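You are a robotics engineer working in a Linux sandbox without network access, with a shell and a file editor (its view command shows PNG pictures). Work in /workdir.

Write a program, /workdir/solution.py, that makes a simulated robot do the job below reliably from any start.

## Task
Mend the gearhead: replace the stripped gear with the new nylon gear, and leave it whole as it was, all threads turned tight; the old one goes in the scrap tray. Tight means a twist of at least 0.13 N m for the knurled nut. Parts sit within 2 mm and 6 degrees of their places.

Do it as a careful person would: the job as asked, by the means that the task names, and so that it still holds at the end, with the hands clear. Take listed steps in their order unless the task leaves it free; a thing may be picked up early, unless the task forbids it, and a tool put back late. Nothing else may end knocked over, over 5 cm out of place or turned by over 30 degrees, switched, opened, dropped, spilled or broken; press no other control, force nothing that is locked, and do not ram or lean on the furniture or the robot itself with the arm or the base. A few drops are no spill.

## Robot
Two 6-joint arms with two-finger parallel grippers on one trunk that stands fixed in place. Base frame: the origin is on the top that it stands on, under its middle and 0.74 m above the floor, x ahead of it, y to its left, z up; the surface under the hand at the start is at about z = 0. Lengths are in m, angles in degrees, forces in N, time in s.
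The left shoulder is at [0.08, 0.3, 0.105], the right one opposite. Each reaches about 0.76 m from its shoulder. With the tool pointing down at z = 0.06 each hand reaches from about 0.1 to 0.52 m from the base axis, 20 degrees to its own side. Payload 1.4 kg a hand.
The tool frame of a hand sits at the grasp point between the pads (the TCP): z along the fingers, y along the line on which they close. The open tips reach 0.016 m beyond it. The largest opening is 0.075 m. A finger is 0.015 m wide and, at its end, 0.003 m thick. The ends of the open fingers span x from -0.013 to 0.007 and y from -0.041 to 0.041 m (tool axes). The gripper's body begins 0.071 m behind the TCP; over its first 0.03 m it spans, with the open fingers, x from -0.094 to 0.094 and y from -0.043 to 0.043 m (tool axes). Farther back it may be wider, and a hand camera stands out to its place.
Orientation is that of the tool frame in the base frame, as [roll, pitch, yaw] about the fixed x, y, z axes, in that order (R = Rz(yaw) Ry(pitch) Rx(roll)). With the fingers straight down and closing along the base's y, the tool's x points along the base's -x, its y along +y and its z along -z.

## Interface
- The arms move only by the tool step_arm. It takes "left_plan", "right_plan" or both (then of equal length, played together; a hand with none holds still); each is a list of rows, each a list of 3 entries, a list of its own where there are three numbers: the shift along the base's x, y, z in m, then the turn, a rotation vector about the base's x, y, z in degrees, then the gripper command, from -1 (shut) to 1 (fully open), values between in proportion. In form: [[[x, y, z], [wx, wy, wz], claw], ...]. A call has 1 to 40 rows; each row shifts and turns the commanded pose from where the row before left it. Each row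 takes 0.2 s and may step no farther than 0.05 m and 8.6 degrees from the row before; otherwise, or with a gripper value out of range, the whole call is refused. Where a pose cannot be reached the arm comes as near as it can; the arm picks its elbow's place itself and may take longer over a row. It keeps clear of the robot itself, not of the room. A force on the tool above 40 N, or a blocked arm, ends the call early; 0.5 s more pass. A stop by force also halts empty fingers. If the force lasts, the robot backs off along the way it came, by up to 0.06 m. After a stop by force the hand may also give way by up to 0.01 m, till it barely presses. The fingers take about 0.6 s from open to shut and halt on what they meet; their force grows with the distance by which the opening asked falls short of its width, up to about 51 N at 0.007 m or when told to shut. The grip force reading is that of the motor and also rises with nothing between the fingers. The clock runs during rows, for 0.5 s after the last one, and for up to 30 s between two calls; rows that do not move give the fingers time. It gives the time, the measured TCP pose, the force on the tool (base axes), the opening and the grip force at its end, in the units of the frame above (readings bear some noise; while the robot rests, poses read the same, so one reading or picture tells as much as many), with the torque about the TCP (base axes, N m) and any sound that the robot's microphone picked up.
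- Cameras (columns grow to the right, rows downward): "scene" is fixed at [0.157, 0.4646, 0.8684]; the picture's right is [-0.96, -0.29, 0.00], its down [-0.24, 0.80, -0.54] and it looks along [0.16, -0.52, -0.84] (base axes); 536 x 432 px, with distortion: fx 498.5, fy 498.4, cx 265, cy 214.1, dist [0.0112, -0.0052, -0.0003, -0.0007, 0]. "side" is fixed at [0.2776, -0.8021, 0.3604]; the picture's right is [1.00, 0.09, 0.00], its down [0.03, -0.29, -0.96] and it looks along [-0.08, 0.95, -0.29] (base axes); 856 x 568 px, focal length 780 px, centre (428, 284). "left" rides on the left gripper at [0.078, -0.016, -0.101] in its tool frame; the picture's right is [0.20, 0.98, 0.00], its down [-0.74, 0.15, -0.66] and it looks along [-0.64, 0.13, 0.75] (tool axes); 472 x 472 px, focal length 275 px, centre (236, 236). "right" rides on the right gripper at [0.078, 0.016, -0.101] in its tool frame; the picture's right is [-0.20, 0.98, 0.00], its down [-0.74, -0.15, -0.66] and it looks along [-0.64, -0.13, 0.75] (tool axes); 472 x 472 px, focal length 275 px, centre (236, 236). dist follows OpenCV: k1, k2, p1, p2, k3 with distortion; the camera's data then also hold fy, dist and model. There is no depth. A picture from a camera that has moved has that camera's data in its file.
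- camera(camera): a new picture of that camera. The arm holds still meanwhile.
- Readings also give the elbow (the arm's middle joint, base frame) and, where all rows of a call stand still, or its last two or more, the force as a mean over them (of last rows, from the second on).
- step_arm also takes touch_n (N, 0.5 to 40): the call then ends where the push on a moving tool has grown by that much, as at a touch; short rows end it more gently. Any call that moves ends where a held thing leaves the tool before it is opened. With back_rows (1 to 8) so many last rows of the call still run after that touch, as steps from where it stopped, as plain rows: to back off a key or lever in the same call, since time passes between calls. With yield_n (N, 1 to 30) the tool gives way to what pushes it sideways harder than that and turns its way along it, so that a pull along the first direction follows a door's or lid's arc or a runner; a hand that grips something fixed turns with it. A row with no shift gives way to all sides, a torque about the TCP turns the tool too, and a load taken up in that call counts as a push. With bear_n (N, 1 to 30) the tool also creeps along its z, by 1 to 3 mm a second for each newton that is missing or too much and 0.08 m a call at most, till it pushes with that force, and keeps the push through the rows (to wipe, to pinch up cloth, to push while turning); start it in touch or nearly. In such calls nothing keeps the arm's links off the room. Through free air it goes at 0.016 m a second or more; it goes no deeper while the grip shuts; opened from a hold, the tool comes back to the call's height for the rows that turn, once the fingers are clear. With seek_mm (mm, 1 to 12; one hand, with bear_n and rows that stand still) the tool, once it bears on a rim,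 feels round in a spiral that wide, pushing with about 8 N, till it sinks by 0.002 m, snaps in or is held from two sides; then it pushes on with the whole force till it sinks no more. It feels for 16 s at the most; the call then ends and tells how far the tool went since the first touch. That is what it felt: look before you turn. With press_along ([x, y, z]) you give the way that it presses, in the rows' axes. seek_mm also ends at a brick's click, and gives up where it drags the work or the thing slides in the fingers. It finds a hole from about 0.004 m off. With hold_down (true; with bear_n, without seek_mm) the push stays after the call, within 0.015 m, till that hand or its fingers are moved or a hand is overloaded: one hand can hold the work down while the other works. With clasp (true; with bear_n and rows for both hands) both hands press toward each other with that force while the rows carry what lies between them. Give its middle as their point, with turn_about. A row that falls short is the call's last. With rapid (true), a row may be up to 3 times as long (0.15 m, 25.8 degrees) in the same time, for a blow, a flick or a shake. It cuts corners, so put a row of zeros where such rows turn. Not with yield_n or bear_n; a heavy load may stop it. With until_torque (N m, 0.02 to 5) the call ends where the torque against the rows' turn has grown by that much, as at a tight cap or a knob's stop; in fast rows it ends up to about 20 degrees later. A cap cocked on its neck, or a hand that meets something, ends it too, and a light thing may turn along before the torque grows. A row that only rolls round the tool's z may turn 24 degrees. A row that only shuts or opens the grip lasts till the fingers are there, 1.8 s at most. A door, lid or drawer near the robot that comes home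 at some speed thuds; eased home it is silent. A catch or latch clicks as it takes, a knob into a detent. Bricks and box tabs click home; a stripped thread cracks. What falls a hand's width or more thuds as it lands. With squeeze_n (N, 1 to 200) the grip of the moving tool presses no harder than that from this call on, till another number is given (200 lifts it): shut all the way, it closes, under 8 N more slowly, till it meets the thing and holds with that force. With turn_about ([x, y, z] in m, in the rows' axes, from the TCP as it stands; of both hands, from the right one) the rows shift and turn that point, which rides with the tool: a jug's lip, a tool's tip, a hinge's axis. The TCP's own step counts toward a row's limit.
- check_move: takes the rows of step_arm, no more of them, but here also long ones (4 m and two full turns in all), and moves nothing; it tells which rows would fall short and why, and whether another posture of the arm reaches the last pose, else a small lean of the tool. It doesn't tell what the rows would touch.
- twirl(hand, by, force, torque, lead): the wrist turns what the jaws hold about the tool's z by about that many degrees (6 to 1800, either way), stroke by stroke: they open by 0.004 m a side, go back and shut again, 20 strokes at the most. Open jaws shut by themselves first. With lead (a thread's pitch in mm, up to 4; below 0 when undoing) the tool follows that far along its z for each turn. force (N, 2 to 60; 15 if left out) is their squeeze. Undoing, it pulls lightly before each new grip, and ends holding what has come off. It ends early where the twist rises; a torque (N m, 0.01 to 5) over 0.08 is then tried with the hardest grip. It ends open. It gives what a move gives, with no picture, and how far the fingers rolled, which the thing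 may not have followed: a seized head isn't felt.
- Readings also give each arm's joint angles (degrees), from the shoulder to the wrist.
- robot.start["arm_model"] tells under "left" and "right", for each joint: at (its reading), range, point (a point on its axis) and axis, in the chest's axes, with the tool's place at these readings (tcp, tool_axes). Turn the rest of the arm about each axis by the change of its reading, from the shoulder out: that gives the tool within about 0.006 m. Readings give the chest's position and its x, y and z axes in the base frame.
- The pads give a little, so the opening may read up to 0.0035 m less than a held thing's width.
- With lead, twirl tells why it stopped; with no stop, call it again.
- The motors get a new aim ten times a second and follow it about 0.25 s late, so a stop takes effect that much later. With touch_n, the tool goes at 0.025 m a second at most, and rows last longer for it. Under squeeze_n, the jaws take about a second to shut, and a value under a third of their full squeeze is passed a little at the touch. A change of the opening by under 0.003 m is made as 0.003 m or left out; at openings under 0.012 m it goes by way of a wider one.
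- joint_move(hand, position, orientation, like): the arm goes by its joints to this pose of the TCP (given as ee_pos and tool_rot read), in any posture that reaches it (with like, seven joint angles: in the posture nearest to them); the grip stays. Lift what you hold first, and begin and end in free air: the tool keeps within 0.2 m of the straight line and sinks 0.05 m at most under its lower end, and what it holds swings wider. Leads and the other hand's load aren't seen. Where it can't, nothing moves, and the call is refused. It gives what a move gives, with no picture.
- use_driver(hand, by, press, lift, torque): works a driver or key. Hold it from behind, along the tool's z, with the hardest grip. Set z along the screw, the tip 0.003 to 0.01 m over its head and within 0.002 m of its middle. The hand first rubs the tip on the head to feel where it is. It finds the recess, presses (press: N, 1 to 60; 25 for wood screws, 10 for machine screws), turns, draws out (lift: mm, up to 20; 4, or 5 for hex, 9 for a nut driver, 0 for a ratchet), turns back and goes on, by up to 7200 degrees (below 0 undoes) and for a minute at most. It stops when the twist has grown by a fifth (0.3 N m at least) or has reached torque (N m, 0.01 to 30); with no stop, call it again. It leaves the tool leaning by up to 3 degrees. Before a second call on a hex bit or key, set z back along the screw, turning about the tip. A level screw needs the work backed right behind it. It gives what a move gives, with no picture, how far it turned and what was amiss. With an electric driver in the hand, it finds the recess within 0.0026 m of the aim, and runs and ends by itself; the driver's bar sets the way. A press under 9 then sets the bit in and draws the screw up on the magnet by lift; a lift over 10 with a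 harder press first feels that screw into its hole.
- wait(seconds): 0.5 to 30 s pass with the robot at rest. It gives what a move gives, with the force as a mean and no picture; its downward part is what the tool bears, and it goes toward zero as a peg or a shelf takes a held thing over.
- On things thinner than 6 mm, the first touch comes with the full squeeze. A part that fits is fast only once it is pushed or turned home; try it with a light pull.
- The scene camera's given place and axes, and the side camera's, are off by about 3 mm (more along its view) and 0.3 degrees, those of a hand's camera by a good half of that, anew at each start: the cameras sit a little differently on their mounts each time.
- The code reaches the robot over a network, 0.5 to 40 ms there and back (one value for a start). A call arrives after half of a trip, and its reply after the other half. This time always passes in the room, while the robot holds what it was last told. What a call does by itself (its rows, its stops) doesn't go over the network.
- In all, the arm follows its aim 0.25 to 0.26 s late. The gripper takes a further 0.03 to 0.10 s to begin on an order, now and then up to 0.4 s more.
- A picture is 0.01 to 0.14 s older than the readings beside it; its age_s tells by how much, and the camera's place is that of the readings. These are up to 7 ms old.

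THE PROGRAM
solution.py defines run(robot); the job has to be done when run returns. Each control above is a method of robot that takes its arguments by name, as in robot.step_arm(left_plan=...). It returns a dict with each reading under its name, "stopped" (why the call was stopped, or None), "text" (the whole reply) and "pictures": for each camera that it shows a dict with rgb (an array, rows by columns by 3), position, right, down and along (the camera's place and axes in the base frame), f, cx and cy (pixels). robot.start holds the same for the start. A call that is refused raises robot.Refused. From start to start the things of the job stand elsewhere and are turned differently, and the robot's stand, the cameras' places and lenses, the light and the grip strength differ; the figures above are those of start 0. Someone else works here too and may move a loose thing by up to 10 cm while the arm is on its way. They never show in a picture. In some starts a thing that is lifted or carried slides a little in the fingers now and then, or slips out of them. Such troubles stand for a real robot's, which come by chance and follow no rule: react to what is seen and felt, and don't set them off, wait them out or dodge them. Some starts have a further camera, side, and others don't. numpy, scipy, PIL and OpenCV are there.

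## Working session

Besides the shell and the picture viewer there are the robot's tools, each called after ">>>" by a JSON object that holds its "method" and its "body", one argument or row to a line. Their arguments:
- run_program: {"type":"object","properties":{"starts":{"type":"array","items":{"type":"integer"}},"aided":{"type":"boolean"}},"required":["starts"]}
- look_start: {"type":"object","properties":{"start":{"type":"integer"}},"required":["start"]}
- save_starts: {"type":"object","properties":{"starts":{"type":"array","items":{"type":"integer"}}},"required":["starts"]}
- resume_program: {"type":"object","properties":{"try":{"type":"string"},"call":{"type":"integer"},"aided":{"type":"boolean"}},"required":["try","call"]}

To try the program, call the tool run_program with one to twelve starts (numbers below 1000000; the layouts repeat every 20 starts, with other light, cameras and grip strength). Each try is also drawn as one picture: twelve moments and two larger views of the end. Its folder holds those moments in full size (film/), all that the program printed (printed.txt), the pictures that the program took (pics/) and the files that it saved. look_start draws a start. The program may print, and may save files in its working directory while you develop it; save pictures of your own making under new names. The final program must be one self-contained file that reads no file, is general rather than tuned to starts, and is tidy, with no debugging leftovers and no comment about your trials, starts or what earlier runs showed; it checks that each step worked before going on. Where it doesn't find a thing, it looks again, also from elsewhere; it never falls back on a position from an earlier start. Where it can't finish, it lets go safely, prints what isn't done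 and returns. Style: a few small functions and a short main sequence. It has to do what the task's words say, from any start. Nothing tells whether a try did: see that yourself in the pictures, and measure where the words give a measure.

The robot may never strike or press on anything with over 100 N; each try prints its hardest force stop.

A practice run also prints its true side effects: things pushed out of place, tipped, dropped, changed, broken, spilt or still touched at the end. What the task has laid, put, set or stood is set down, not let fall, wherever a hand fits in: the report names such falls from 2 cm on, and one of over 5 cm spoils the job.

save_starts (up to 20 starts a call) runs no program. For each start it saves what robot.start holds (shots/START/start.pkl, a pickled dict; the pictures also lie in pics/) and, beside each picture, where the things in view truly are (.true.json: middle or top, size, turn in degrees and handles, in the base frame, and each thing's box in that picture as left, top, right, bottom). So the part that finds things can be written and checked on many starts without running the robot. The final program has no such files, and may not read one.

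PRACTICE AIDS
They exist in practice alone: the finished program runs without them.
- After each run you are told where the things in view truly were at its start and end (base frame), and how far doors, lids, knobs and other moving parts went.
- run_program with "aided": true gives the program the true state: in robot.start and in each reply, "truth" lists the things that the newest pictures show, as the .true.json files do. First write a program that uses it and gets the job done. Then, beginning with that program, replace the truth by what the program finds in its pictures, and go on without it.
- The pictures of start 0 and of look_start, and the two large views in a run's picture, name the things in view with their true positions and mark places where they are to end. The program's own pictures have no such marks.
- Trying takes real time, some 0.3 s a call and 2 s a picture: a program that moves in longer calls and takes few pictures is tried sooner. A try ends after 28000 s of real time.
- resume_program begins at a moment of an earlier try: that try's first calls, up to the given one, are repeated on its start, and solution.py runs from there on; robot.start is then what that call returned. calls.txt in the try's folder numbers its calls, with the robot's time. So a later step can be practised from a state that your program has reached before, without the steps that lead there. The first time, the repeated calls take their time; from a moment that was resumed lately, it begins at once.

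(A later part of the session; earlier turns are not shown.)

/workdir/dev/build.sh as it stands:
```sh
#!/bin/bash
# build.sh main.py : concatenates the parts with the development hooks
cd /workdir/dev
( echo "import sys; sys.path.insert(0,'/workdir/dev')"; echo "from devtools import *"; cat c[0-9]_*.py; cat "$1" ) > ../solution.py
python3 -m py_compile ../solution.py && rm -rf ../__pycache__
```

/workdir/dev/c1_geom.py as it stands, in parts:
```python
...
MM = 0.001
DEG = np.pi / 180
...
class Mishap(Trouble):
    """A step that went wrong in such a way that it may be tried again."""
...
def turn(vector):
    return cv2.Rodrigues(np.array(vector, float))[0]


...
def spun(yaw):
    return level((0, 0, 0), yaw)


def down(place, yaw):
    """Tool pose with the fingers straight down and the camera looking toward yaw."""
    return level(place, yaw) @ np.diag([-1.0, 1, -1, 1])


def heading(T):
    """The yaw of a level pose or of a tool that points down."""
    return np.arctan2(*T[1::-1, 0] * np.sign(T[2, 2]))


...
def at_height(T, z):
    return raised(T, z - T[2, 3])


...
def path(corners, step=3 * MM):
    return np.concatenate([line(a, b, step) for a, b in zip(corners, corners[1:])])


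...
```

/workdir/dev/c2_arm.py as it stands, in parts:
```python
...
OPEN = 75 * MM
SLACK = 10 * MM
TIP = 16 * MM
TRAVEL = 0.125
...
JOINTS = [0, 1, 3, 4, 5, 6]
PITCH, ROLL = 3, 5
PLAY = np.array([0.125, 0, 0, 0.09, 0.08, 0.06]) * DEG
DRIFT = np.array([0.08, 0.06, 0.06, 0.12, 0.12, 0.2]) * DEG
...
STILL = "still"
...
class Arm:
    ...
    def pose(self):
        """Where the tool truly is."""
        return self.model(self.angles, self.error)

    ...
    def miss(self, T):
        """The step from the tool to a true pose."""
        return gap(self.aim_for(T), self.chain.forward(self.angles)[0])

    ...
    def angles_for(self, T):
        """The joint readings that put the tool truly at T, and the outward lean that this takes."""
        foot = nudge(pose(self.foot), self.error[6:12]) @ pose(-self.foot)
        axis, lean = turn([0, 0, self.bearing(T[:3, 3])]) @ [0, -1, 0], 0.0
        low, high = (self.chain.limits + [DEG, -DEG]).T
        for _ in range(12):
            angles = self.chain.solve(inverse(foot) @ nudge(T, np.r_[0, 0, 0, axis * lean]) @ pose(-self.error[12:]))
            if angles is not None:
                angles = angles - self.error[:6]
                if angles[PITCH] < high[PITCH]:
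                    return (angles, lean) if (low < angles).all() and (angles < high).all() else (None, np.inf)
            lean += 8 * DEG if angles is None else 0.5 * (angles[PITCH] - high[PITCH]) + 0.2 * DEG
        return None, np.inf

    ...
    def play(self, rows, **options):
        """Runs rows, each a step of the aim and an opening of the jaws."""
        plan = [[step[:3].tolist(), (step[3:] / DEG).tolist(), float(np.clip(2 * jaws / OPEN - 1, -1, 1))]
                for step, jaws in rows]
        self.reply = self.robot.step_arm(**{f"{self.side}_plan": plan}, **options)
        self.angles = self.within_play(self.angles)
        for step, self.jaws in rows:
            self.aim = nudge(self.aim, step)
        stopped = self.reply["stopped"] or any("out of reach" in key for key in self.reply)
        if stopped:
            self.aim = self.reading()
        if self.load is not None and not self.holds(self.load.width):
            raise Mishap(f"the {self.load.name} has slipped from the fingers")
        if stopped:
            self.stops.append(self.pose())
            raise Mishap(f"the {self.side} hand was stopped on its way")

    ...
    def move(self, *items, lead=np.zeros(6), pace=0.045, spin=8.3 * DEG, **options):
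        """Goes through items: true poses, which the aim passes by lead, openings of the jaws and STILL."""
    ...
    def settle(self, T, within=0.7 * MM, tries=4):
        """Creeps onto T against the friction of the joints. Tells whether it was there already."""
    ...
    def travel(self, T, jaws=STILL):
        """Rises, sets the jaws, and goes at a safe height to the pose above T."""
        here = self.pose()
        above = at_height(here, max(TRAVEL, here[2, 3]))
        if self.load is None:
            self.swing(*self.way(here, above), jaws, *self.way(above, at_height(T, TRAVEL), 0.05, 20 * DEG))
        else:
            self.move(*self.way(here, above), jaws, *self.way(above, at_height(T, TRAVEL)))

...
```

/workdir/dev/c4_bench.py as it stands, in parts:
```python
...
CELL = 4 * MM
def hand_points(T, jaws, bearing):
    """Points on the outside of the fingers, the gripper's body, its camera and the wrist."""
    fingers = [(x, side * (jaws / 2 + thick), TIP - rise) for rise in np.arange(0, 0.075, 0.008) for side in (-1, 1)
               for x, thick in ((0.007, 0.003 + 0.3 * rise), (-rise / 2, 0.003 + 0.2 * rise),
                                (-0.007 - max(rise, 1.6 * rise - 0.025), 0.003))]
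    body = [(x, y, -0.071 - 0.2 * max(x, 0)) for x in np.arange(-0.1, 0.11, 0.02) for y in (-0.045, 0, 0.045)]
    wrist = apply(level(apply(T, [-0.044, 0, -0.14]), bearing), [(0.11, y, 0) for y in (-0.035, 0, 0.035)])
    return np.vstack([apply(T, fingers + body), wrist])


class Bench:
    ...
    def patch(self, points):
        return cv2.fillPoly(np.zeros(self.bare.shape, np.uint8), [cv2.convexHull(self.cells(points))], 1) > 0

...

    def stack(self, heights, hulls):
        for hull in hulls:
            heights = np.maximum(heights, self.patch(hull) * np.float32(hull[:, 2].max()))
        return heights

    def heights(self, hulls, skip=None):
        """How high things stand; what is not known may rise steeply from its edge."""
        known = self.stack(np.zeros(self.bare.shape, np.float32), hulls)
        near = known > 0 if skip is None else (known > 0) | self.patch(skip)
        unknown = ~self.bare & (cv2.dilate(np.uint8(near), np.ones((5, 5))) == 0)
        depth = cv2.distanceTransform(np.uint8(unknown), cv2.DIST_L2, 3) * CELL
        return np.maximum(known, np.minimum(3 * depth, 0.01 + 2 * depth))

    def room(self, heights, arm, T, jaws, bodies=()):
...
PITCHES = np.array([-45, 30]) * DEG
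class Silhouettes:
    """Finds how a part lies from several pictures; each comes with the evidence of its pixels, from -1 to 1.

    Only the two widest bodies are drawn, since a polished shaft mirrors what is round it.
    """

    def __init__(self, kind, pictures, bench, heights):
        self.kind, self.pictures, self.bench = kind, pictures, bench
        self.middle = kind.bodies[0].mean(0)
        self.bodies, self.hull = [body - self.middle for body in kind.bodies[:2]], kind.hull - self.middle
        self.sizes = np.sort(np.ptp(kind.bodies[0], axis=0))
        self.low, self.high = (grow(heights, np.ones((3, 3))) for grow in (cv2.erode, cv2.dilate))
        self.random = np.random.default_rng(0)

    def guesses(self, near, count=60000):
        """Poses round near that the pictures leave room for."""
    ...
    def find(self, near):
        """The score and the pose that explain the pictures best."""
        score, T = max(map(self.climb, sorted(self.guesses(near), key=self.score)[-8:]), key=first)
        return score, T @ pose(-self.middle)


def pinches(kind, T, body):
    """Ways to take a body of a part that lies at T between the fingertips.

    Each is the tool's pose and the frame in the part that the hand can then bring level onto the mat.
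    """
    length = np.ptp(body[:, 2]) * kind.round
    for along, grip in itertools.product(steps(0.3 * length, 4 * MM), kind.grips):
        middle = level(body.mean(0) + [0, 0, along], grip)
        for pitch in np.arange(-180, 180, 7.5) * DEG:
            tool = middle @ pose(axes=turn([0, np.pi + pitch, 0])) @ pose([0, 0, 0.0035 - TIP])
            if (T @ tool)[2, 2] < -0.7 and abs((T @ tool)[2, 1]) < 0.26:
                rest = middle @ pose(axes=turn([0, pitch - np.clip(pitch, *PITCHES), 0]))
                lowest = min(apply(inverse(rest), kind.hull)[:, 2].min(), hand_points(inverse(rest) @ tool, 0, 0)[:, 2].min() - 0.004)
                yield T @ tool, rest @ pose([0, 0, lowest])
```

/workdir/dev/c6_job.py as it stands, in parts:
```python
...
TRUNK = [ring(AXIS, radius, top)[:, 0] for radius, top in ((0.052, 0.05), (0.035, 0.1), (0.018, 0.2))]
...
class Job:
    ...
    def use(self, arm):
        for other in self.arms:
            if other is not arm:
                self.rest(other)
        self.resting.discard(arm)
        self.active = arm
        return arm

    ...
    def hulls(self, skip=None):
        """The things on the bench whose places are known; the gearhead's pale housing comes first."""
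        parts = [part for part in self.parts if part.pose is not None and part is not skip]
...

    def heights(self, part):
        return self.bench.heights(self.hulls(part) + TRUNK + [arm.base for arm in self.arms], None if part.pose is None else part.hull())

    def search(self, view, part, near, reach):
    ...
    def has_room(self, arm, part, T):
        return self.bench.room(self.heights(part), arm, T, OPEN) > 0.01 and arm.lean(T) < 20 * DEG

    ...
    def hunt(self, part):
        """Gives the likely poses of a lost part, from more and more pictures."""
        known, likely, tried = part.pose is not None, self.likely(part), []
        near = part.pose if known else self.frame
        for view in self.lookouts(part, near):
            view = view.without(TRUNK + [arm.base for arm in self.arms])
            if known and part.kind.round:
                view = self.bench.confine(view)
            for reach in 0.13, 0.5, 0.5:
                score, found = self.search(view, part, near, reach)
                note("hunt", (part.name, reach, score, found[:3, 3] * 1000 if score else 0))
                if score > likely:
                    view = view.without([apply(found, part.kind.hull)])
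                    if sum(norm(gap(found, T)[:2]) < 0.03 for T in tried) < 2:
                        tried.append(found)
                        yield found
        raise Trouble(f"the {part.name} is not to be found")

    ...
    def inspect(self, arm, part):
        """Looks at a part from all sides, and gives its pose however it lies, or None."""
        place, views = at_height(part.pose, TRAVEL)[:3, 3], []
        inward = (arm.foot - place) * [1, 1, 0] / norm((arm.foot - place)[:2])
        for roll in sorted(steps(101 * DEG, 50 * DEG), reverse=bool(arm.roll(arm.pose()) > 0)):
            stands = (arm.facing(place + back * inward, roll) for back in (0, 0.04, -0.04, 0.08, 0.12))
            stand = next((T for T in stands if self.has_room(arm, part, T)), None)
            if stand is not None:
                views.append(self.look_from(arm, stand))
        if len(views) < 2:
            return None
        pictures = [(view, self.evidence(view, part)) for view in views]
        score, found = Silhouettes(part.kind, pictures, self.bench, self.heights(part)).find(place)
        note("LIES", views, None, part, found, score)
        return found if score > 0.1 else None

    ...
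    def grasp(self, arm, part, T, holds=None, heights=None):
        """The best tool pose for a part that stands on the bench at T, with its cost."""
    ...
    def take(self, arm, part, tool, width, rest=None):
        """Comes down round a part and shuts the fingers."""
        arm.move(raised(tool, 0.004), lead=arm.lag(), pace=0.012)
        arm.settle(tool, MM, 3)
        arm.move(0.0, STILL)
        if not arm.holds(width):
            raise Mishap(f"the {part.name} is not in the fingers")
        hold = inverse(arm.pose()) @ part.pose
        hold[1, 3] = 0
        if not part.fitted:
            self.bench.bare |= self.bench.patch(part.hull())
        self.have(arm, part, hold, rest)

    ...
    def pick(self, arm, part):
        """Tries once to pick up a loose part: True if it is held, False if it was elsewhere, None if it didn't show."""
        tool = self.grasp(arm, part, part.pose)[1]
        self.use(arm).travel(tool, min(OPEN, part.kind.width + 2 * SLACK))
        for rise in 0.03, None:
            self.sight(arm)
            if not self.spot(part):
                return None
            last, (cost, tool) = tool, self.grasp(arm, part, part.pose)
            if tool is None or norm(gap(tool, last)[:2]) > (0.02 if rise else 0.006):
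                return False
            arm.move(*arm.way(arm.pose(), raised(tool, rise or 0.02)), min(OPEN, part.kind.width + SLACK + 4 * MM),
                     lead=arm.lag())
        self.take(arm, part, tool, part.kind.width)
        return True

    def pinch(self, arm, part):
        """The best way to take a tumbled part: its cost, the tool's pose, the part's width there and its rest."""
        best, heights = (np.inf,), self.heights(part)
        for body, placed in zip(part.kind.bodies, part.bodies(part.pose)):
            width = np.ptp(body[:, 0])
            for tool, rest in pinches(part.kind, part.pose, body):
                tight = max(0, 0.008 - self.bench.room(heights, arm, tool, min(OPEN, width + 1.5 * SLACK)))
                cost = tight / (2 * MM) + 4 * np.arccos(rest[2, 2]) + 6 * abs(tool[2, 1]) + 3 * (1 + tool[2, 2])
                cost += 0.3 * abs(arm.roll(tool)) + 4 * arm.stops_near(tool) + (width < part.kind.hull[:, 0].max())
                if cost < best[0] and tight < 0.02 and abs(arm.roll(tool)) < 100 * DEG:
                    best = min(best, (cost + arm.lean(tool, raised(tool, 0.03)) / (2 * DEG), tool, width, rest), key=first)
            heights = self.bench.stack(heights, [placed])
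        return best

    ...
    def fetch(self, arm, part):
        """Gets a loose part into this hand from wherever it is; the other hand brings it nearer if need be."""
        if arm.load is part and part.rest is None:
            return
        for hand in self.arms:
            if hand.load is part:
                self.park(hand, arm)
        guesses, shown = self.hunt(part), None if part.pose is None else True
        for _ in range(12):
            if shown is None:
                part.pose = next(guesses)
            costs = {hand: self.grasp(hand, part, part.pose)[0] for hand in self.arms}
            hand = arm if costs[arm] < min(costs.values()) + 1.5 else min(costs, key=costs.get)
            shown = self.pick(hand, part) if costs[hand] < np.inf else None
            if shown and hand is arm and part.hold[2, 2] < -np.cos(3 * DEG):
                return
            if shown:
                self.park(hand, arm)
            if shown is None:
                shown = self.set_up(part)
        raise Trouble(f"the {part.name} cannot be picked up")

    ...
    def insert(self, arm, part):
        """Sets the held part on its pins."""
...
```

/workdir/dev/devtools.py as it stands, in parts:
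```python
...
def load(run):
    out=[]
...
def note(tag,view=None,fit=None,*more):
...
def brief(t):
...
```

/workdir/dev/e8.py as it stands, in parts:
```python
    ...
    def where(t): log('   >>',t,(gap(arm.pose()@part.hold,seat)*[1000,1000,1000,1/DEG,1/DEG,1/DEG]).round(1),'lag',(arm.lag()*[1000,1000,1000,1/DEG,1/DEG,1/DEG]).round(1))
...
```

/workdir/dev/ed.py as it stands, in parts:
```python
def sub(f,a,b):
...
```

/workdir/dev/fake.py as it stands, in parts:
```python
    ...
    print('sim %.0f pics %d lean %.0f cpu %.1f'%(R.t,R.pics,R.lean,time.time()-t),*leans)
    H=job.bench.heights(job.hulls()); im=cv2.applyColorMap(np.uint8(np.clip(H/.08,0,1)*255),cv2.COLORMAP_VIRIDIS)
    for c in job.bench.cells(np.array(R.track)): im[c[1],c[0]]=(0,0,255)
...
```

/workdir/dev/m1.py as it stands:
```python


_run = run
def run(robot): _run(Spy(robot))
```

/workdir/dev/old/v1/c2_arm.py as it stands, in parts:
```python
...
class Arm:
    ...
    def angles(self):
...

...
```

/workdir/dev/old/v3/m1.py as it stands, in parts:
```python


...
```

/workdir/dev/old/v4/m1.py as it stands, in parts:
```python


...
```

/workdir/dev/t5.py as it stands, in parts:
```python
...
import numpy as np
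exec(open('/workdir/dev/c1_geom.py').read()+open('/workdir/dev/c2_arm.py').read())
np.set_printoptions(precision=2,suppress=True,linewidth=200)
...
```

```bash
cd /workdir; sed -n 1141,1215p runs/021_start108/log.txt | grep -v "camera" | sed -E 's/knurled //g; s/ +/ /g; s/\[ /[/g' | cut -c1-420
```

```text
===== put on nut
523 step r n7 d[-58.3 -35.6 29. ] w[-0.7 2.3 -86.6] g37.5 -> t642/1836 [238.9 -172.8 126.9] F [1.4, 0.9, 1.7] Mz 0.01 o37.2 gf0 
 # locate share 0.87 n 223 [-0.6 0.6 0. 2.9 0.3 4.4] 229
 # at [-80.34 -94.07 127.28]
 # search nut 0.02 0.9993754
 # nut share 1.00 n 37 [-0. 0.1 0. -0. -0.1 0. ] [243.061 -176.697 0.024] -0.006770252730937296
525 step r n3 d[-3. -2.6 -75.7] w[0. 0.5 -1. ] g31.5 -> t644/1841 [232. -175.5 51.2] F [0.6, 0.6, -0.1] Mz -0.02 o31.2 gf0 
 # locate share 0.82 n 129 [0.6 0.2 -0. 1.7 -2.1 -2.3] 148
 # at [-86.66 -97.41 51.74]
 # search nut 0.02 0.9993754
 # nut share 1.00 n 37 [-0.3 -0.1 -0. 0. -0. 0. ] [243.09 -176.514 -0.01 ] -0.00677023299030979
527 step r n2 d[3.5 0.8 -10.3] w[0.2 -0.1 0.3] g31.5 -> t644/1844 [235.7 -173.9 42. ] F [-0.4, 0.1, 0.4] Mz -0.02 o31.2 gf0 
528 step r n2 d[0.1 -0.9 -17.1] w[0.1 0. 0.4] g31.5 -> t646/1846 [237.1 -174.5 29.5] F [-2.1, -0.4, 5.6] Mz 0.03 o31.2 gf0 
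529 step r n1 d[-1. -0.3 -6.5] w[-0. 0.1 -0.1] g31.5 -> t646/1848 [236.8 -174.1 28.8] F [-1.5, -2.0, 13.7] Mz -0.05 o31.2 gf0 
530 step r n1 d[-0.9 -0.3 -5.9] w[-0.1 0.2 -0.1] g31.5 -> t647/1849 [237.1 -173.9 28.3] F [-4.1, -3.4, 16.1] Mz -0.11 o31.2 gf0 
531 step r n1 d[-1. -0.7 -5.5] w[-0.8 0.1 -0.4] g31.5 -> t648/1852 [237.4 -173.6 27. ] F [-4.1, -3.3, 18.1] Mz -0.05 o31.2 gf0 
532 step r n2 d[0. 0. 0.] w[0. 0. 0.] g0.0 -> t648/1854 [234.2 -173.6 25.6] F [-4.09, -3.2, 17.57] Mz -0.01 o17.1 gf52 stopped in row 1 (right hand): the force on the tool passed its limit at 40 N (the readings are from after the stop); the commanded pose is now the measured one stops so far: 1, the hardest at 40 N stopped in row 1 (right hand): the force on the tool passed its limit at 40 N (the readings are from af
 truth: nut [233, -176, 8] t1 y47
 # MISHAP the right hand was stopped on its way
533 step r n1 d[0. 0. 0.] w[0. 0. 0.] g27.5 -> t649/1857 [235.2 -176.8 25.6] F [0.99, -1.04, 1.23] Mz -0.08 o27.7 gf0 stops so far: 1, the hardest at 40 N
 truth: nut [234, -175, 7] t0 y47
534 step r n5 d[1.5 -2.4 98.9] w[-0.4 -0.3 -0.2] g27.5 -> t651/1861 [238.8 -176.5 120.2] F [-0.18, 0.29, -0.75] Mz 0.02 o28.1 gf0 stops so far: 1, the hardest at 40 N
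535 step r n6 d[-3. -0.9 -1.6] w[0.4 -2.3 75. ] g37.5 -> t653/1864 [236.8 -176.4 120.9] F [0.8, 1.0, 0.9] Mz -0.01 o38.0 gf0 stops so far: 1, the hardest at 40 N
 # locate share 0.92 n 197 [-0.7 -0.3 -0. -2.7 2.2 -5. ] 195
 # at [-79.25 -96.81 122.56]
 # search nut 0.02 0.9993754
 # nut share 1.00 n 37 [0.2 -0. 0. 0.1 -0. 0. ] [240.468 -175.328 0.035] -0.006770143484658162
537 step r n3 d[-6.9 1.4 -71. ] w[-0.7 0.6 0.8] g31.5 -> t654/1867 [229.5 -176.1 53.2] F [0.2, 1.0, 0.0] Mz 0.03 o31.9 gf0 stops so far: 1, the hardest at 40 N
 # locate share 0.88 n 106 [0.4 0.1 -0.1 1.9 -1.8 -1.8] 107
 # at [-85.63 -96.56 54.98]
 # search nut 0.02 0.9993754
 # nut share 1.00 n 37 [-0.2 -0.1 -0. -0. 0. -0. ] [240.55 -175.139 -0.027] -0.006770189115810356
539 step r n2 d[-0.1 1.3 -13.5] w[-0. -0.3 -0.1] g31.5 -> t656/1871 [228.6 -174.6 38.9] F [-0.3, -1.1, 0.8] Mz 0.02 o31.9 gf0 stops so far: 1, the hardest at 40 N
540 step r n2 d[0.9 -0. -15.3] w[0.1 -0.1 -0.2] g31.5 -> t656/1872 [229.5 -173.5 23.9] F [0.6, 0.7, 0.1] Mz 0.03 o31.9 gf0 stops so far: 1, the hardest at 40 N
541 step r n1 d[-0.1 -0.8 -3.2] w[0. -0. -0.2] g31.5 -> t657/1874 [229.5 -174.6 20.3] F [-2.4, -2.6, 0.6] Mz -0.01 o31.9 gf0 stops so far: 1, the hardest at 40 N
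542 step r n2 d[0. 0. 0.] w[0. 0. 0.] g0.0 -> t658/1876 [229.3 -174.5 20.2] F [0.11, 0.16, 1.2] Mz 0.01 o17.5 gf53 stops so far: 1, the hardest at 40 N
 truth: nut [234, -175, 7] t1 y47
 # hold share 0.92 n 22 [1.4 -0. 0.1 -0.5 -2.2 0. ] [0.047 -0.047 22.134] [0.066 -0.115]
 # carry [55.15 55.15 83.98 106.14 106.14 106.14 106.14 106.14 106.14 106.14 106.14 103.15]
544 step r n12 d[110.1 32.9 80.4] w[2.2 -2.3 70.6] g0.0 -> t661/1885 [338.6 -143.1 99.2] F [-1.7, -2.0, -1.0] Mz 0.0 o17.5 gf53 stops so far: 1, the hardest at 40 N
 truth: nut [341, -140, 86] t1 y117
 # hold share 1.00 n 24 [0.1 -0. 0. -0.3 2.2 0. ] [0.113 -0.097 22.144] [-0.06 -0.134]
 # locate share 0.90 n 218 [-0.2 -0.1 -0.1 -2. 2.7 2.6] 229
 # at [20.81 -59.91 101.98]
546 step r n1 d[-1.6 0.8 -13.9] w[-0.2 -0.5 -0.1] g0.0 -> t662/1889 [337.5 -141.2 86.5] F [0.0, 0.0, 1.1] Mz 0.02 o17.5 gf53 stops so far: 1, the hardest at 40 N
 truth: nut [341, -139, 73] t0 y117
547 step r n1 d[-0.6 -0.1 -3.8] w[-0.1 -0.1 0.1] g0.0 -> t663/1891 [337.4 -141.4 82.7] F [0.3, -0.3, 0.7] Mz -0.01 o17.5 gf53 stops so far: 1, the hardest at 40 N
 truth: nut [341, -139, 70] t0 y117
548 step r n1 d[-0.4 -0. -1. ] w[-0.1 -0. 0.1] g0.0 -> t663/1892 [336.8 -140.9 81.8] F [0.9, 0.0, 0.8] Mz 0.01 o17.5 gf53 stops so far: 1, the hardest at 40 N
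 truth: nut [340, -139, 69] t0 y117
 # hold share 0.71 n 17 [0.5 -0. 0. -0. 0.4 0. ] [0.028 -0.117 22.174] [-0.084 -0.137]
 # locate share 0.83 n 184 [0.2 -0.2 0.3 0. -1.6 0.3] 184
 # at [19.8 -58.84 84.72]
 # miss [0.41 0.35 9.54 0.12 -0.05 -0.11]
550 step r n1 d[-0.3 -0.2 -0.4] w[-0.1 0. 0.1] g0.0 -> t664/1896 [336.8 -141. 81.8] F [0.1, 0.1, 0.4] Mz 0.0 o17.5 gf53 stops so far: 1, the hardest at 40 N
551 step r n1 d[-0.3 -0.2 -0.4] w[-0.1 0. 0.1] g0.0 -> t665/1898 [335.8 -141.3 79.4] F [0.6, -0.7, -0.3] Mz -0.03 o17.5 gf53 stops so far: 1, the hardest at 40 N
 truth: nut [339, -139, 66] t0 y117
552 step r n1 d[0.6 0.1 1.4] w[0.1 -0. -0.1] g0.0 -> t666/1899 [336.1 -142. 79.3] F [-0.3, -0.3, -0.6] Mz -0.04 o17.5 gf53 stops so far: 1, the hardest at 40 N
553 step r n1 d[0.7 0.1 1.5] w[0.1 -0. -0.1] g0.0 -> t666/1901 [335.9 -141.8 80.5] F [-0.1, -0.6, -1.0] Mz 0.0 o17.5 gf52 stops so far: 1, the hardest at 40 N
 truth: nut [339, -139, 67] t0 y117
 # hold share 0.52 n 13 [0. -0. 0. -0.1 1.6 0. ] [0.074 -0.143 22.183] [-0.175 -0.141]
 # locate share 0.82 n 179 [-0. -0. 0.2 -0.9 -0.2 0.9] 180
 # at [19. -59.03 83.52]
 # miss [-0.32 0.1 8.34 -0.07 -0.18 0.17]
555 step r n1 d[0.3 -0.1 0.5] w[0.1 0.1 -0.1] g0.0 -> t667/1904 [336.6 -141.8 81.8] F [-1.9, -1.9, -0.8] Mz 0.06 o17.5 gf53 stops so far: 1, the hardest at 40 N
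 truth: nut [340, -139, 69] t0 y117
556 step r n1 d[-0.1 -0.4 -0.5] w[0.1 0.1 -0.1] g0.0 -> t668/1906 [336.6 -141.3 81.9] F [0.1, 0.5, -0.2] Mz 0.05 o17.5 gf53 stops so far: 1, the hardest at 40 N
```

```bash
cd /workdir; ls runs/021_start108/fits | grep "^52[0-9]\|^53"; python3 - <<'E'
import sys; sys.path.insert(0,'dev')
from devtools import *
T=load('021_start108')
ims=[T[k][2]['pictures']['right']['rgb'][...,::-1] for k in (524,526,536,538)]
cv2.imwrite('pics/z1.png',np.vstack([np.hstack(ims[:2]),np.hstack(ims[2:])]))
for k in (524,526,528,531,532,536):
    print(k,brief(T[k][2].get('truth',[])), T[k][2].get('right_joint angles'),T[k][2].get('right_tool_rot'))
E
```

```text
524_locate.jpg
524_nut.jpg
526_locate.jpg
526_nut.jpg
536_locate.jpg
536_nut.jpg
538_locate.jpg
538_nut.jpg
524 gearhead cover [321, -80, 41] t0 y-90 | new nylon gear [320, -80, 39] t0 y6 | output gear [320, -110, 51] t0 y-106 | knurled nut [293, -264, 7] t0 y51 | knurled nut [237, -129, 7] t0 y112 | knurled nut [300, -139, 59] t0 y83 | knurled nut [236, -176, 7] t0 y49 | stripped gear [281, 258, 12] t0 y-50 None None
526 gearhead cover [321, -80, 41] t0 y-90 | new nylon gear [320, -80, 39] t0 y6 | output gear [320, -110, 51] t0 y-106 | knurled nut [293, -264, 7] t0 y51 | knurled nut [237, -129, 7] t0 y112 | knurled nut [300, -139, 59] t0 y83 | knurled nut [236, -176, 7] t0 y49 | stripped gear [281, 258, 12] t0 y-50 None None
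528 gearhead cover [321, -80, 41] t0 y-90 | new nylon gear [320, -80, 39] t0 y6 | output gear [320, -110, 51] t0 y-106 | knurled nut [293, -264, 7] t0 y51 | knurled nut [237, -129, 7] t0 y112 | knurled nut [300, -139, 59] t0 y83 | knurled nut [236, -176, 7] t0 y49 | stripped gear [281, 258, 12] t0 y-50 [27.6, 0.0, 0.0, 127.1, 52.7, 87.9, 31.5] [178.1, -0.9, 176.2]
531 gearhead cover [321, -80, 41] t0 y-90 | new nylon gear [320, -80, 39] t0 y6 | output gear [320, -110, 51] t0 y-106 | knurled nut [293, -264, 7] t0 y51 | knurled nut [237, -129, 7] t0 y112 | knurled nut [300, -139, 59] t0 y83 | knurled nut [236, -176, 7] t0 y49 | stripped gear [281, 258, 12] t0 y-50 [27.3, -0.7, 0.0, 128.3, 50.9, 87.1, 30.8] [176.8, -0.3, 176.5]
532 gearhead cover [321, -80, 41] t0 y-90 | new nylon gear [320, -80, 39] t0 y6 | output gear [320, -110, 51] t0 y-106 | knurled nut [293, -264, 7] t0 y51 | knurled nut [237, -129, 7] t0 y112 | knurled nut [300, -139, 59] t0 y83 | knurled nut [233, -176, 8] t1 y47 | stripped gear [281, 258, 12] t0 y-50 [27.5, 0.1, 0.0, 128.1, 51.6, 86.9, 31.1] [177.3, -1.5, 176.4]
536 gearhead cover [321, -80, 41] t0 y-90 | new nylon gear [320, -80, 39] t0 y6 | output gear [320, -110, 51] t0 y-106 | knurled nut [293, -264, 7] t0 y51 | knurled nut [237, -129, 7] t0 y112 | knurled nut [300, -139, 59] t0 y83 | knurled nut [234, -175, 7] t0 y47 | stripped gear [281, 258, 12] t0 y-50 None None
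```

View /workdir/pics/z1.png

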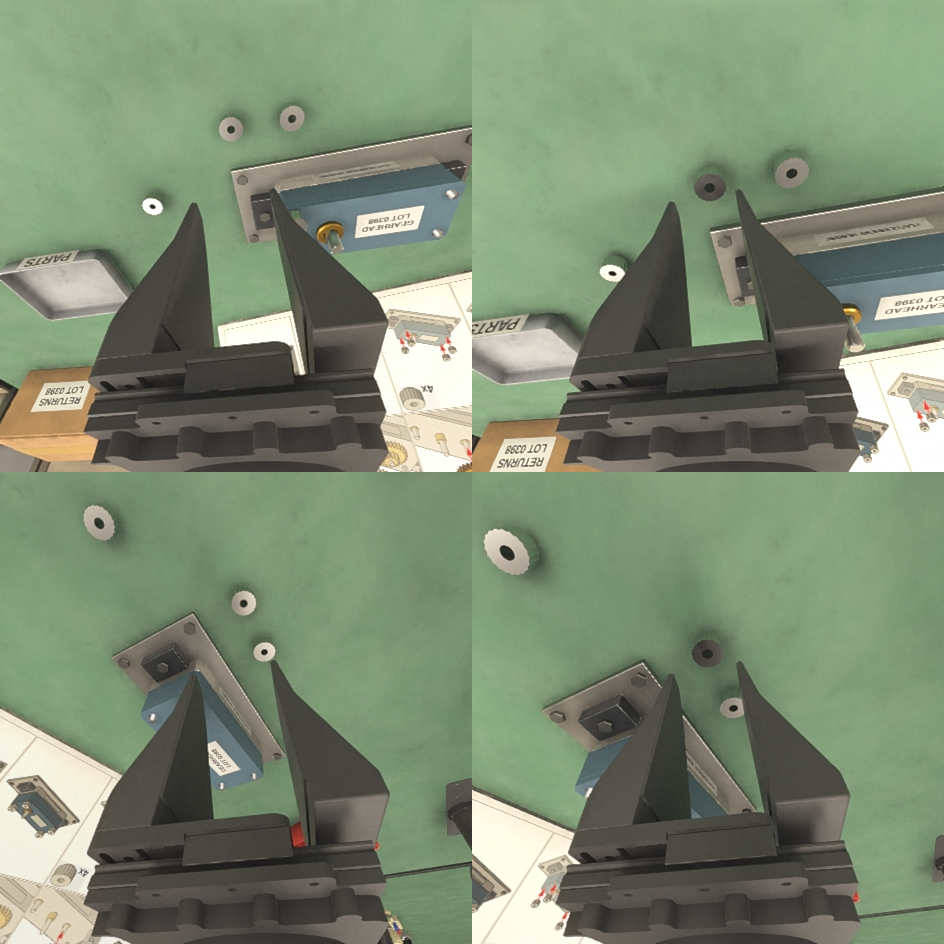

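```bash
cd /workdir; ls runs/021_start108/film | head -30; python3 - <<'E'
import cv2,numpy as np,glob
ims=[]
for s in (0,2,5,7):
    f=glob.glob(f'/workdir/shots/{s}/pics/*side.png')
    print(s,f)
im=cv2.imread('start0/pics/000_side.png'); print(im.shape)
cv2.imwrite('pics/z1.png',cv2.resize(im[0:400,380:856],None,fx=2.5,fy=2.5,interpolation=cv2.INTER_CUBIC))
E
```

```text
00_0s.png
01_37s.png
02_81s.png
03_112s.png
04_161s.png
05_225s.png
06_319s.png
07_441s.png
08_603s.png
09_706s.png
10_828s.png
11_923s.png
0 ['/workdir/shots/0/pics/000_side.png']
2 ['/workdir/shots/2/pics/000_side.png']
5 ['/workdir/shots/5/pics/000_side.png']
7 ['/workdir/shots/7/pics/000_side.png']
(568, 856, 3)
```

View /workdir/pics/z1.png

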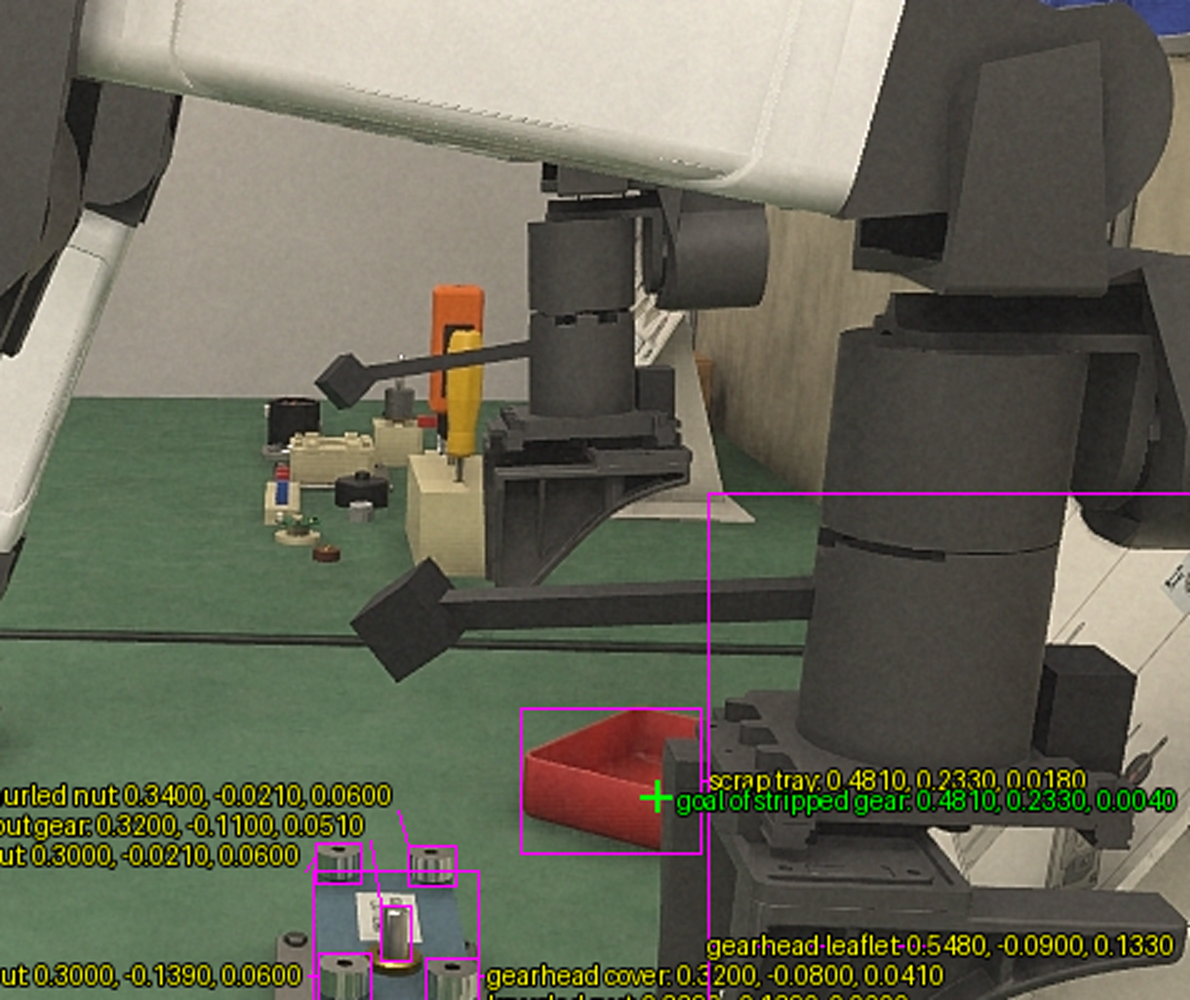

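```bash
cd /workdir; python3 - <<'E'
import sys,glob,os; sys.path.insert(0,'dev')
from devtools import *
for run in sorted(glob.glob('runs/021_*'))+sorted(glob.glob('runs/018_*'))[:6]:
    run=os.path.basename(run); T=load(run); A=[];bad=[]
    for k,(n,kw,r) in enumerate(T):
        if n!='step_arm': continue
        s='left' if 'left_plan' in kw else 'right'
        a=r[s+'_joint angles']; A.append(a)
        if any('out of reach' in x for x in r): bad.append((k,a))
    A=np.array(A); print(run,'sh',A[:,1].min(),'elb',A[:,3].max(),'wr',A[:,4].min(),'yaw',A[:,5].min(),A[:,5].max(),bad[:2])
E
```

```text
021_start100 sh -5.6 elb 127.6 wr 43.9 yaw 66.8 97.1 []
021_start101 sh -26.6 elb 155.7 wr 0.3 yaw 73.3 94.7 []
021_start102 sh -7.6 elb 127.8 wr 50.2 yaw 88.2 91.3 []
021_start103 sh -36.9 elb 154.7 wr 11.4 yaw 87.4 93.1 []
021_start104 sh -5.6 elb 126.4 wr 44.2 yaw 77.9 118.8 []
021_start105 sh -27.3 elb 149.7 wr 34.7 yaw 86.2 123.0 []
021_start106 sh -48.6 elb 166.6 wr 12.5 yaw 72.3 98.2 [(113, [12.4, -48.6, 0.0, 155.4, 28.3, 97.3, 8.3]), (115, [12.8, -48.6, 0.0, 155.2, 28.5, 97.7, 8.6])]
021_start107 sh -39.8 elb 158.6 wr 20.6 yaw 72.3 127.6 [(546, [30.3, -39.8, 0.0, 152.5, 29.0, 99.7, -3.2])]
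021_start108 sh -7.5 elb 130.3 wr 50.2 yaw 86.9 90.0 []
021_start109 sh -15.9 elb 146.3 wr -3.6 yaw 85.0 133.6 []
021_start111 sh -22.7 elb 133.7 wr 51.7 yaw 82.4 93.0 []
021_start129 sh -9.2 elb 127.7 wr 49.5 yaw 88.4 91.7 []
018_start108 sh -7.9 elb 129.6 wr 39.3 yaw 85.1 91.2 []
018_start110 sh -8.7 elb 131.5 wr 49.4 yaw 87.0 90.5 []
018_start112 sh -8.2 elb 127.5 wr 49.6 yaw 86.3 91.2 []
018_start115 sh -9.7 elb 130.1 wr 49.3 yaw 87.7 90.0 []
018_start118 sh -8.1 elb 131.6 wr 49.1 yaw 88.7 90.8 []
018_start119 sh -8.3 elb 125.3 wr 48.9 yaw 88.7 90.7 []
```

```bash
cd /workdir/dev; mkdir -p old/v6; cp c*.py c0_head.txt old/v6/; python3 - <<'E'
from ed import *
# finger model
sub('c4_bench.py','''    fingers = [(x, side * (jaws / 2 + thick), TIP - rise) for rise in np.arange(0, 0.075, 0.008) for side in (-1, 1)
               for x, thick in ((0.007, 0.003 + 0.3 * rise), (-rise / 2, 0.003 + 0.2 * rise),
                                (-0.007 - max(rise, 1.6 * rise - 0.025), 0.003))]
''','''    fingers = [(x, side * (jaws / 2 + 0.003 + flare * rise), TIP - rise)
               for rise in np.arange(0, 0.075, 0.008) for side in (-1, 1) for flare in (0, 0.27)
               for x in np.linspace(0.007, -0.007 - max(rise, 1.6 * rise - 0.025), 5)]
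''')
sub('c4_bench.py','''rest = middle @ pose(axes=turn([0, pitch - np.clip(pitch, *PITCHES), 0]))''','''rest = middle @ pose(axes=turn([0, pitch - np.clip(pitch, *PITCHES), 0])) @ spun(-grip)''')
# arm
sub('c2_arm.py','PITCH, ROLL = 3, 5\n','SHOULDER, PITCH, ROLL = 1, 3, 5\nFOLDED = -20 * DEG\n')
sub('c2_arm.py','''        """The joint readings that put the tool truly at T, and the outward lean that this takes."""''','''        """The joint readings that put the tool truly at T, and how far the hand must lean out or the arm fold back."""''')
sub('c2_arm.py','''                    return (angles, lean) if (low < angles).all() and (angles < high).all() else (None, np.inf)
''','''                    lean += max(0, FOLDED - angles[SHOULDER])
                    return (angles, lean) if (low < angles).all() and (angles < high).all() else (None, np.inf)
''')
sub('c2_arm.py','''        if stopped:
            self.stops.append(self.pose())
            raise Mishap(f"the {self.side} hand was stopped on its way")
''','''        if stopped:
            self.balk()

    def balk(self):
        self.stops.append(self.pose())
        raise Mishap(f"the {self.side} hand was stopped on its way")
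''')
sub('c2_arm.py','''        above = at_height(here, max(TRAVEL, here[2, 3]))
''','''        above = down([*here[:2, 3], max(TRAVEL, here[2, 3])], heading(here))
''')
# job
sub('c6_job.py','''        arm.settle(tool, MM, 3)
        arm.move(0.0, STILL)
''','''        arm.settle(tool, MM, 3)
        note("take", arm.miss(tool)[:3] * 1000)
        if arm.miss(tool)[2] < -4 * MM:
            arm.balk()
        arm.move(0.0, STILL)
''')
sub('c6_job.py','''        tool = self.grasp(arm, part, part.pose)[1]
        self.use(arm).travel(tool, min(OPEN, part.kind.width + 2 * SLACK))
''','''        tool = self.grasp(arm, part, part.pose)[1]
        if tool is None or not self.has_room(arm, part, at_height(tool, TRAVEL)):
            return None
        self.use(arm).travel(tool, min(OPEN, part.kind.width + 2 * SLACK))
''')
sub('c6_job.py','''self.pick(hand, part) if costs[hand] < np.inf else None''','''self.pick(hand, part)''')
sub('c6_job.py','''        near = part.pose if known else self.frame
''','''        near, far = (part.pose, 0.22) if known else (self.frame, 0.5)
''')
sub('c6_job.py','for reach in 0.13, 0.5, 0.5:','for reach in 0.13, far, far:')
sub('c6_job.py','''        score, found = Silhouettes(part.kind, pictures, self.bench, self.heights(part)).find(place)
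''','''        score, found = Silhouettes(part.kind, pictures, self.bench, self.hulls(part)).find(place)
''')
sub('c4_bench.py','''    Only the two widest bodies are drawn, since a polished shaft mirrors what is round it.
    """

    def __init__(self, kind, pictures, bench, heights):
''','''    The part lies on the mat or on one of the hulls, never on ground that is not known.
    Only its two widest bodies are drawn, since a polished shaft mirrors what is round it.
    """

    def __init__(self, kind, pictures, bench, hulls):
        heights = np.where(bench.unknown(hulls), np.float32(1), bench.stack(hulls))
''')
sub('c4_bench.py','''    def stack(self, heights, hulls):
        for hull in hulls:
            heights = np.maximum(heights, self.patch(hull) * np.float32(hull[:, 2].max()))
        return heights

    def heights(self, hulls, skip=None):
        """How high things stand; what is not known may rise steeply from its edge."""
        known = self.stack(np.zeros(self.bare.shape, np.float32), hulls)
        near = known > 0 if skip is None else (known > 0) | self.patch(skip)
        unknown = ~self.bare & (cv2.dilate(np.uint8(near), np.ones((5, 5))) == 0)
        depth = cv2.distanceTransform(np.uint8(unknown), cv2.DIST_L2, 3) * CELL
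        return np.maximum(known, np.minimum(3 * depth, 0.01 + 2 * depth))
''','''    def stack(self, hulls):
        return np.max([self.patch(hull) * np.float32(hull[:, 2].max()) for hull in hulls], 0)

    def unknown(self, hulls):
        """The cells that were never seen bare, apart from those at these things."""
        return ~self.bare & (cv2.dilate(self.stack(hulls), np.ones((5, 5))) == 0)

    def heights(self, hulls, skipped):
        """How high things stand, but for the skipped ones. What is not known may rise steeply from its edge."""
        depth = cv2.distanceTransform(np.uint8(self.unknown(hulls + skipped)), cv2.DIST_L2, 3) * CELL
        return np.maximum(self.stack(hulls), np.minimum(3 * depth, 0.01 + 2 * depth))
''')
sub('c6_job.py','''        return self.bench.heights(self.hulls(part) + TRUNK + [arm.base for arm in self.arms], None if part.pose is None else part.hull())
''','''        robot = TRUNK + [arm.base for arm in self.arms]
        return self.bench.heights(self.hulls(part) + robot, [] if part.pose is None else [part.hull()])
''')
sub('c6_job.py','heights = self.bench.stack(heights, [placed])','heights = np.maximum(heights, self.bench.stack([placed]))')
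sub('fake.py','H=job.bench.heights(job.hulls())','H=job.bench.heights(job.hulls(),[])')
E
cat t12.py dd.py
```

```text
"""tumbled finder, pinch plan and hunt scores on the drop data"""
from dd import *
import time,devtools
ns=module(); globals().update({k:v for k,v in ns.items() if not k.startswith('__') and k not in('run','log','load','save')})
class Rb:
    class Refused(Exception): pass
def job_of(d):
    r=Rb(); r.start=devtools.load('019_start'+d['id'].split('.')[0])[0][2] if d['id'].split('.')[0] not in S else S[d['id'].split('.')[0]]; S[d['id'].split('.')[0]]=r.start
    job=Job(r); job.frame=d['frame']; job.bench.bare=d['bare'].copy(); job.lay_out()
    for p,(n,T,f,s) in zip(job.parts,d['parts']): p.pose,p.fitted=T,f
    return job,job.parts[d['index']]
S={}
for d in cases():
    t=d['truth']
    if not t or t['centre'][2]<0 or sys.argv[1] not in d['name']: continue
    if d['name']=='nut' and t['centre'][2]>.01: continue
    job,part=job_of(d); tc=np.array(t['centre']); part.fitted=False; part.pose=level(tc*[1,1,0]+[.01,.01,0])
    out=''
    if tc[2]<.03:
        for p in d['fixed']+d['after']:
            v=job.bench.confine(view(ns,p).without(TRUNK+[a.base for a in job.arms]))
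            s,T=job.search(v,part,part.pose,.5); s2,T2=job.search(v,part,part.pose,.025)
            out+=' %.2f'%s2+('(F%.2f)'%s if s>.4 and norm((T[:3,3]-tc)[:2])>.03 else '')
    views=[view(ns,p) for p in d['close']+d['after']]; views=[v for v in views if v.free(v.project(tc)[None])[0]]
    if len(views)<2: print(d['id'],d['name'],'hunt',out); continue
    t0=time.time(); s,T=Silhouettes(part.kind,[(v,job.evidence(v,part)) for v in views],job.bench,job.heights(part)).find(part.pose[:3,3]); t1=time.time()
    e=norm(apply(T,[0,0,part.kind.hull[:,2].max()/2])-tc)*1000; tilt=np.degrees(np.arccos(T[2,2])); part.pose=T; arm=job.nearest(T)
    c,*w=job.pinch(arm,part); pl=''
    if w:
        pl='cost %.1f w%d tool %d slope %d left %d roll %d'%(c,w[1]*1000,np.arccos(-w[0][2,2])/DEG,w[0][2,1]/DEG,np.arccos(w[2][2,2])/DEG,arm.roll(w[0])/DEG)
        part.hold,part.rest,part.width,part.pose,arm.load=inverse(w[0])@T,w[2],w[1],None,part
        try: sp=job.free_spot(arm,None); pl+=' -> %s'%(sp[:3,3]*1000).round()
        except Trouble as x: pl+=' '+str(x)
    print(d['id'],d['name'],'z%d'%(tc[2]*1000),'s %.2f err %.0f tilt %d/%d t %.1f %.1f'%(s,e,tilt,t['tilt'],t1-t0,time.time()-t1),'BAD'*int(e>18 or abs(tilt-t['tilt'])>15),pl,'|',out,flush=True)
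import pickle,glob,numpy as np,cv2,sys
sys.path.insert(0,'/workdir/dev')
def module(path='/workdir/solution.py'):
    ns={}; exec(compile(open(path).read(),path,'exec'),ns); ns['note']=lambda *a:None; return ns
def cases(pat='019_*'):
    for f in sorted(glob.glob('/workdir/runs/%s/data.pkl'%pat)):
        for i,d in enumerate(pickle.load(open(f,'rb'))):
            d['id']=f.split('/')[-2].split('start')[1]+'.%d'%i; yield d
def view(ns,p):
    v=object.__new__(ns['View']); v.__dict__.update(p); v.blocked=np.float32(p['blocked']); v.image=cv2.GaussianBlur(v.rgb.astype(np.float32),(0,0),.6); return v
def crop(v,c,r=70,size=230,im=None):
    u=v.project(np.array(c)).round().astype(int); im=v.rgb[...,::-1] if im is None else im
    u=np.clip(u,0,np.array(im.shape[1::-1])-1)
    return cv2.resize(cv2.copyMakeBorder(im,r,r,r,r,0)[u[1]:u[1]+2*r,u[0]:u[0]+2*r],(size,size),interpolation=cv2.INTER_CUBIC)
def sheet(ims,path,n=8):
    ims=list(ims)
    while len(ims)%n: ims.append(ims[0]*0)
    cv2.imwrite(path,np.vstack([np.hstack(ims[i:i+n]) for i in range(0,len(ims),n)]))
```

```bash
cd /workdir/dev; sed -i 's/job.bench,job.heights(part)).find/job.bench,job.hulls(part)).find/' t12.py; bash build.sh m1.py; (python3 t12.py gear > /tmp/g.txt 2>&1 & (python3 t12.py cover; python3 t12.py nut) > /tmp/n.txt 2>&1; wait); cut -d'|' -f1 /tmp/g.txt /tmp/n.txt
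```

```text
0.4 output gear z45 s 0.33 err 3 tilt 98/97 t 2.9 0.7  cost 3.2 w43 tool 24 slope -4 left 30 roll 52 -> [ 310. -274.    4.] 
0.5 new gear z8 s 0.78 err 2 tilt 0/0 t 1.8 0.4  cost 1.5 w40 tool 0 slope 0 left 0 roll 26 -> [ 284. -272.    5.] 
1.4 output gear z51 s 0.52 err 4 tilt 7/0 t 2.9 2.5  cost 0.7 w43 tool 7 slope -4 left 0 roll 34 -> [ 316. -256.    0.] 
1.5 new gear z8 s 0.82 err 1 tilt 0/0 t 2.0 0.4  cost 1.4 w40 tool 0 slope 0 left 0 roll -4 -> [ 316. -256.    5.] 
13.4 output gear z40 s 0.41 err 8 tilt 131/123 t 2.6 0.8  cost 14.9 w43 tool 25 slope -14 left 82 roll 14 -> [ 289. -297.   19.] 
13.5 new gear z10 s 0.62 err 4 tilt 11/161 t 2.5 0.4 BAD cost 4.8 w40 tool 34 slope 3 left 0 roll -77 -> [ 284. -280.    9.] 
16.4 output gear z49 s 0.42 err 17 tilt 50/54 t 2.6 0.8  cost 8.3 w7 tool 20 slope 0 left 0 roll -39 -> [ 340. -272.    0.] 
16.5 new gear z8 s 0.77 err 16 tilt 0/0 t 2.1 0.4  cost 1.4 w40 tool 0 slope 0 left 0 roll -11 -> [ 324. -248.    5.] 
19.4 output gear z51 s 0.40 err 6 tilt 11/0 t 2.7 2.6  cost 0.3 w43 tool 3 slope 0 left 0 roll 38 -> [ 372. -240.    0.] 
19.5 new gear z8 s 1.00 err 5 tilt 0/0 t 2.2 0.4  cost 1.4 w40 tool 0 slope 0 left 0 roll -20 -> [ 228. -152.    5.] 
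2.4 output gear z44 s 0.51 err 11 tilt 25/0 t 1.8 1.2 BAD cost 1.3 w43 tool 9 slope 8 left 0 roll -74 -> [ 340. -176.    0.] 
2.5 stripped gear z39 s 0.46 err 9 tilt 8/0 t 2.8 0.4  cost 3.6 w40 tool 1 slope -1 left 0 roll 40 -> [ 348. -192.    6.] 
2.6 new gear z8 s 0.79 err 9 tilt 179/180 t 1.7 0.4  cost 7.8 w40 tool 29 slope 0 left 105 roll -15 -> [ 275. -179.   21.] 
8.4 output gear z46 s 0.29 err 8 tilt 90/90 t 2.6 0.6  cost 15.5 w7 tool 11 slope -8 left 52 roll 69 -> [ 318. -281.    8.] 
8.5 new gear z8 s 0.76 err 8 tilt 0/0 t 1.7 0.4  cost 1.3 w40 tool 0 slope 0 left 0 roll 3 -> [ 292. -240.    5.] 
12.4 cover z41 s 0.68 err 12 tilt 1/0 t 2.6 0.1  cost 2.8 w58 tool 1 slope 1 left 0 roll 43 -> [ 180. -112.    0.] 
4.4 cover z76 s 0.70 err 6 tilt 1/0 t 2.6 0.1  cost 0.3 w58 tool 1 slope 1 left 0 roll -36 -> [268. 224.   0.] 
0.0 nut z7 s 0.88 err 4 tilt 90/0 t 2.0 0.2 BAD cost 3.6 w18 tool 23 slope -4 left 37 roll -21 -> [ 236. -163.    4.] 
1.1 nut z9 s 0.45 err 1 tilt 87/90 t 1.2 0.2  cost 5.0 w18 tool 17 slope 4 left 60 roll -45 -> [ 266. -231.    7.] 
12.2 nut z9 s 0.37 err 1 tilt 90/90 t 1.3 0.2  cost 4.4 w18 tool 23 slope 7 left 37 roll -12 -> [243.  99.   4.] 
12.3 nut z7 s 0.46 err 4 tilt 132/180 t 1.6 0.1 BAD  
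13.0 nut z7 s 1.08 err 4 tilt 88/180 t 1.3 0.2 BAD cost 7.4 w18 tool 16 slope -14 left 67 roll -13 -> [ 291. -272.    7.] 
13.1 nut z7 s 0.50 err 7 tilt 128/0 t 1.3 0.2 BAD cost 17.3 w11 tool 5 slope 5 left 97 roll 50 -> [ 285. -272.   11.] 
16.1 nut z7 s 0.68 err 18 tilt 89/180 t 1.2 0.2 BAD cost 3.4 w18 tool 22 slope -3 left 37 roll -32 -> [ 281. -241.    4.] 
19.1 nut z7 s 0.58 err 7 tilt 90/180 t 1.7 0.2 BAD cost 3.8 w18 tool 7 slope 0 left 52 roll 0 -> [ 274. -224.    6.] 
19.2 nut hunt  0.00(F0.65) 0.29(F0.67) 0.00 0.00 0.00
19.3 nut z9 s 0.39 err 4 tilt 118/90 t 1.7 0.2 BAD cost 9.2 w18 tool 29 slope 5 left 60 roll -19 -> [ 275. -224.    7.] 
2.1 nut z7 s 0.94 err 10 tilt 127/180 t 2.7 0.2 BAD cost 9.8 w18 tool 38 slope -9 left 60 roll -17 -> [ 242. -137.    7.] 
3.0 nut hunt  0.95 0.87 0.42(F0.68) 0.00 0.79
4.1 nut z9 s 0.37 err 6 tilt 73/90 t 1.7 0.2 BAD cost 10.8 w18 tool 28 slope 3 left 0 roll -37 -> [ 204. -120.    3.] 
4.2 nut z9 s 0.35 err 2 tilt 90/90 t 2.0 0.2  cost 3.8 w18 tool 23 slope 5 left 37 roll -28 -> [241. 160.   4.] 
4.3 nut z7 s 0.73 err 3 tilt 90/180 t 1.7 0.2 BAD cost 2.0 w18 tool 22 slope 1 left 22 roll 0 -> [233. 159.   4.] 
8.1 nut hunt  0.72(F0.98) 0.90 0.00(F0.58) 0.60 0.32(F0.64)
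8.2 nut z9 s 0.43 err 8 tilt 90/90 t 1.3 0.2  cost 1.5 w18 tool 37 slope 0 left 7 roll -63 -> [275.  57.   3.] 
```

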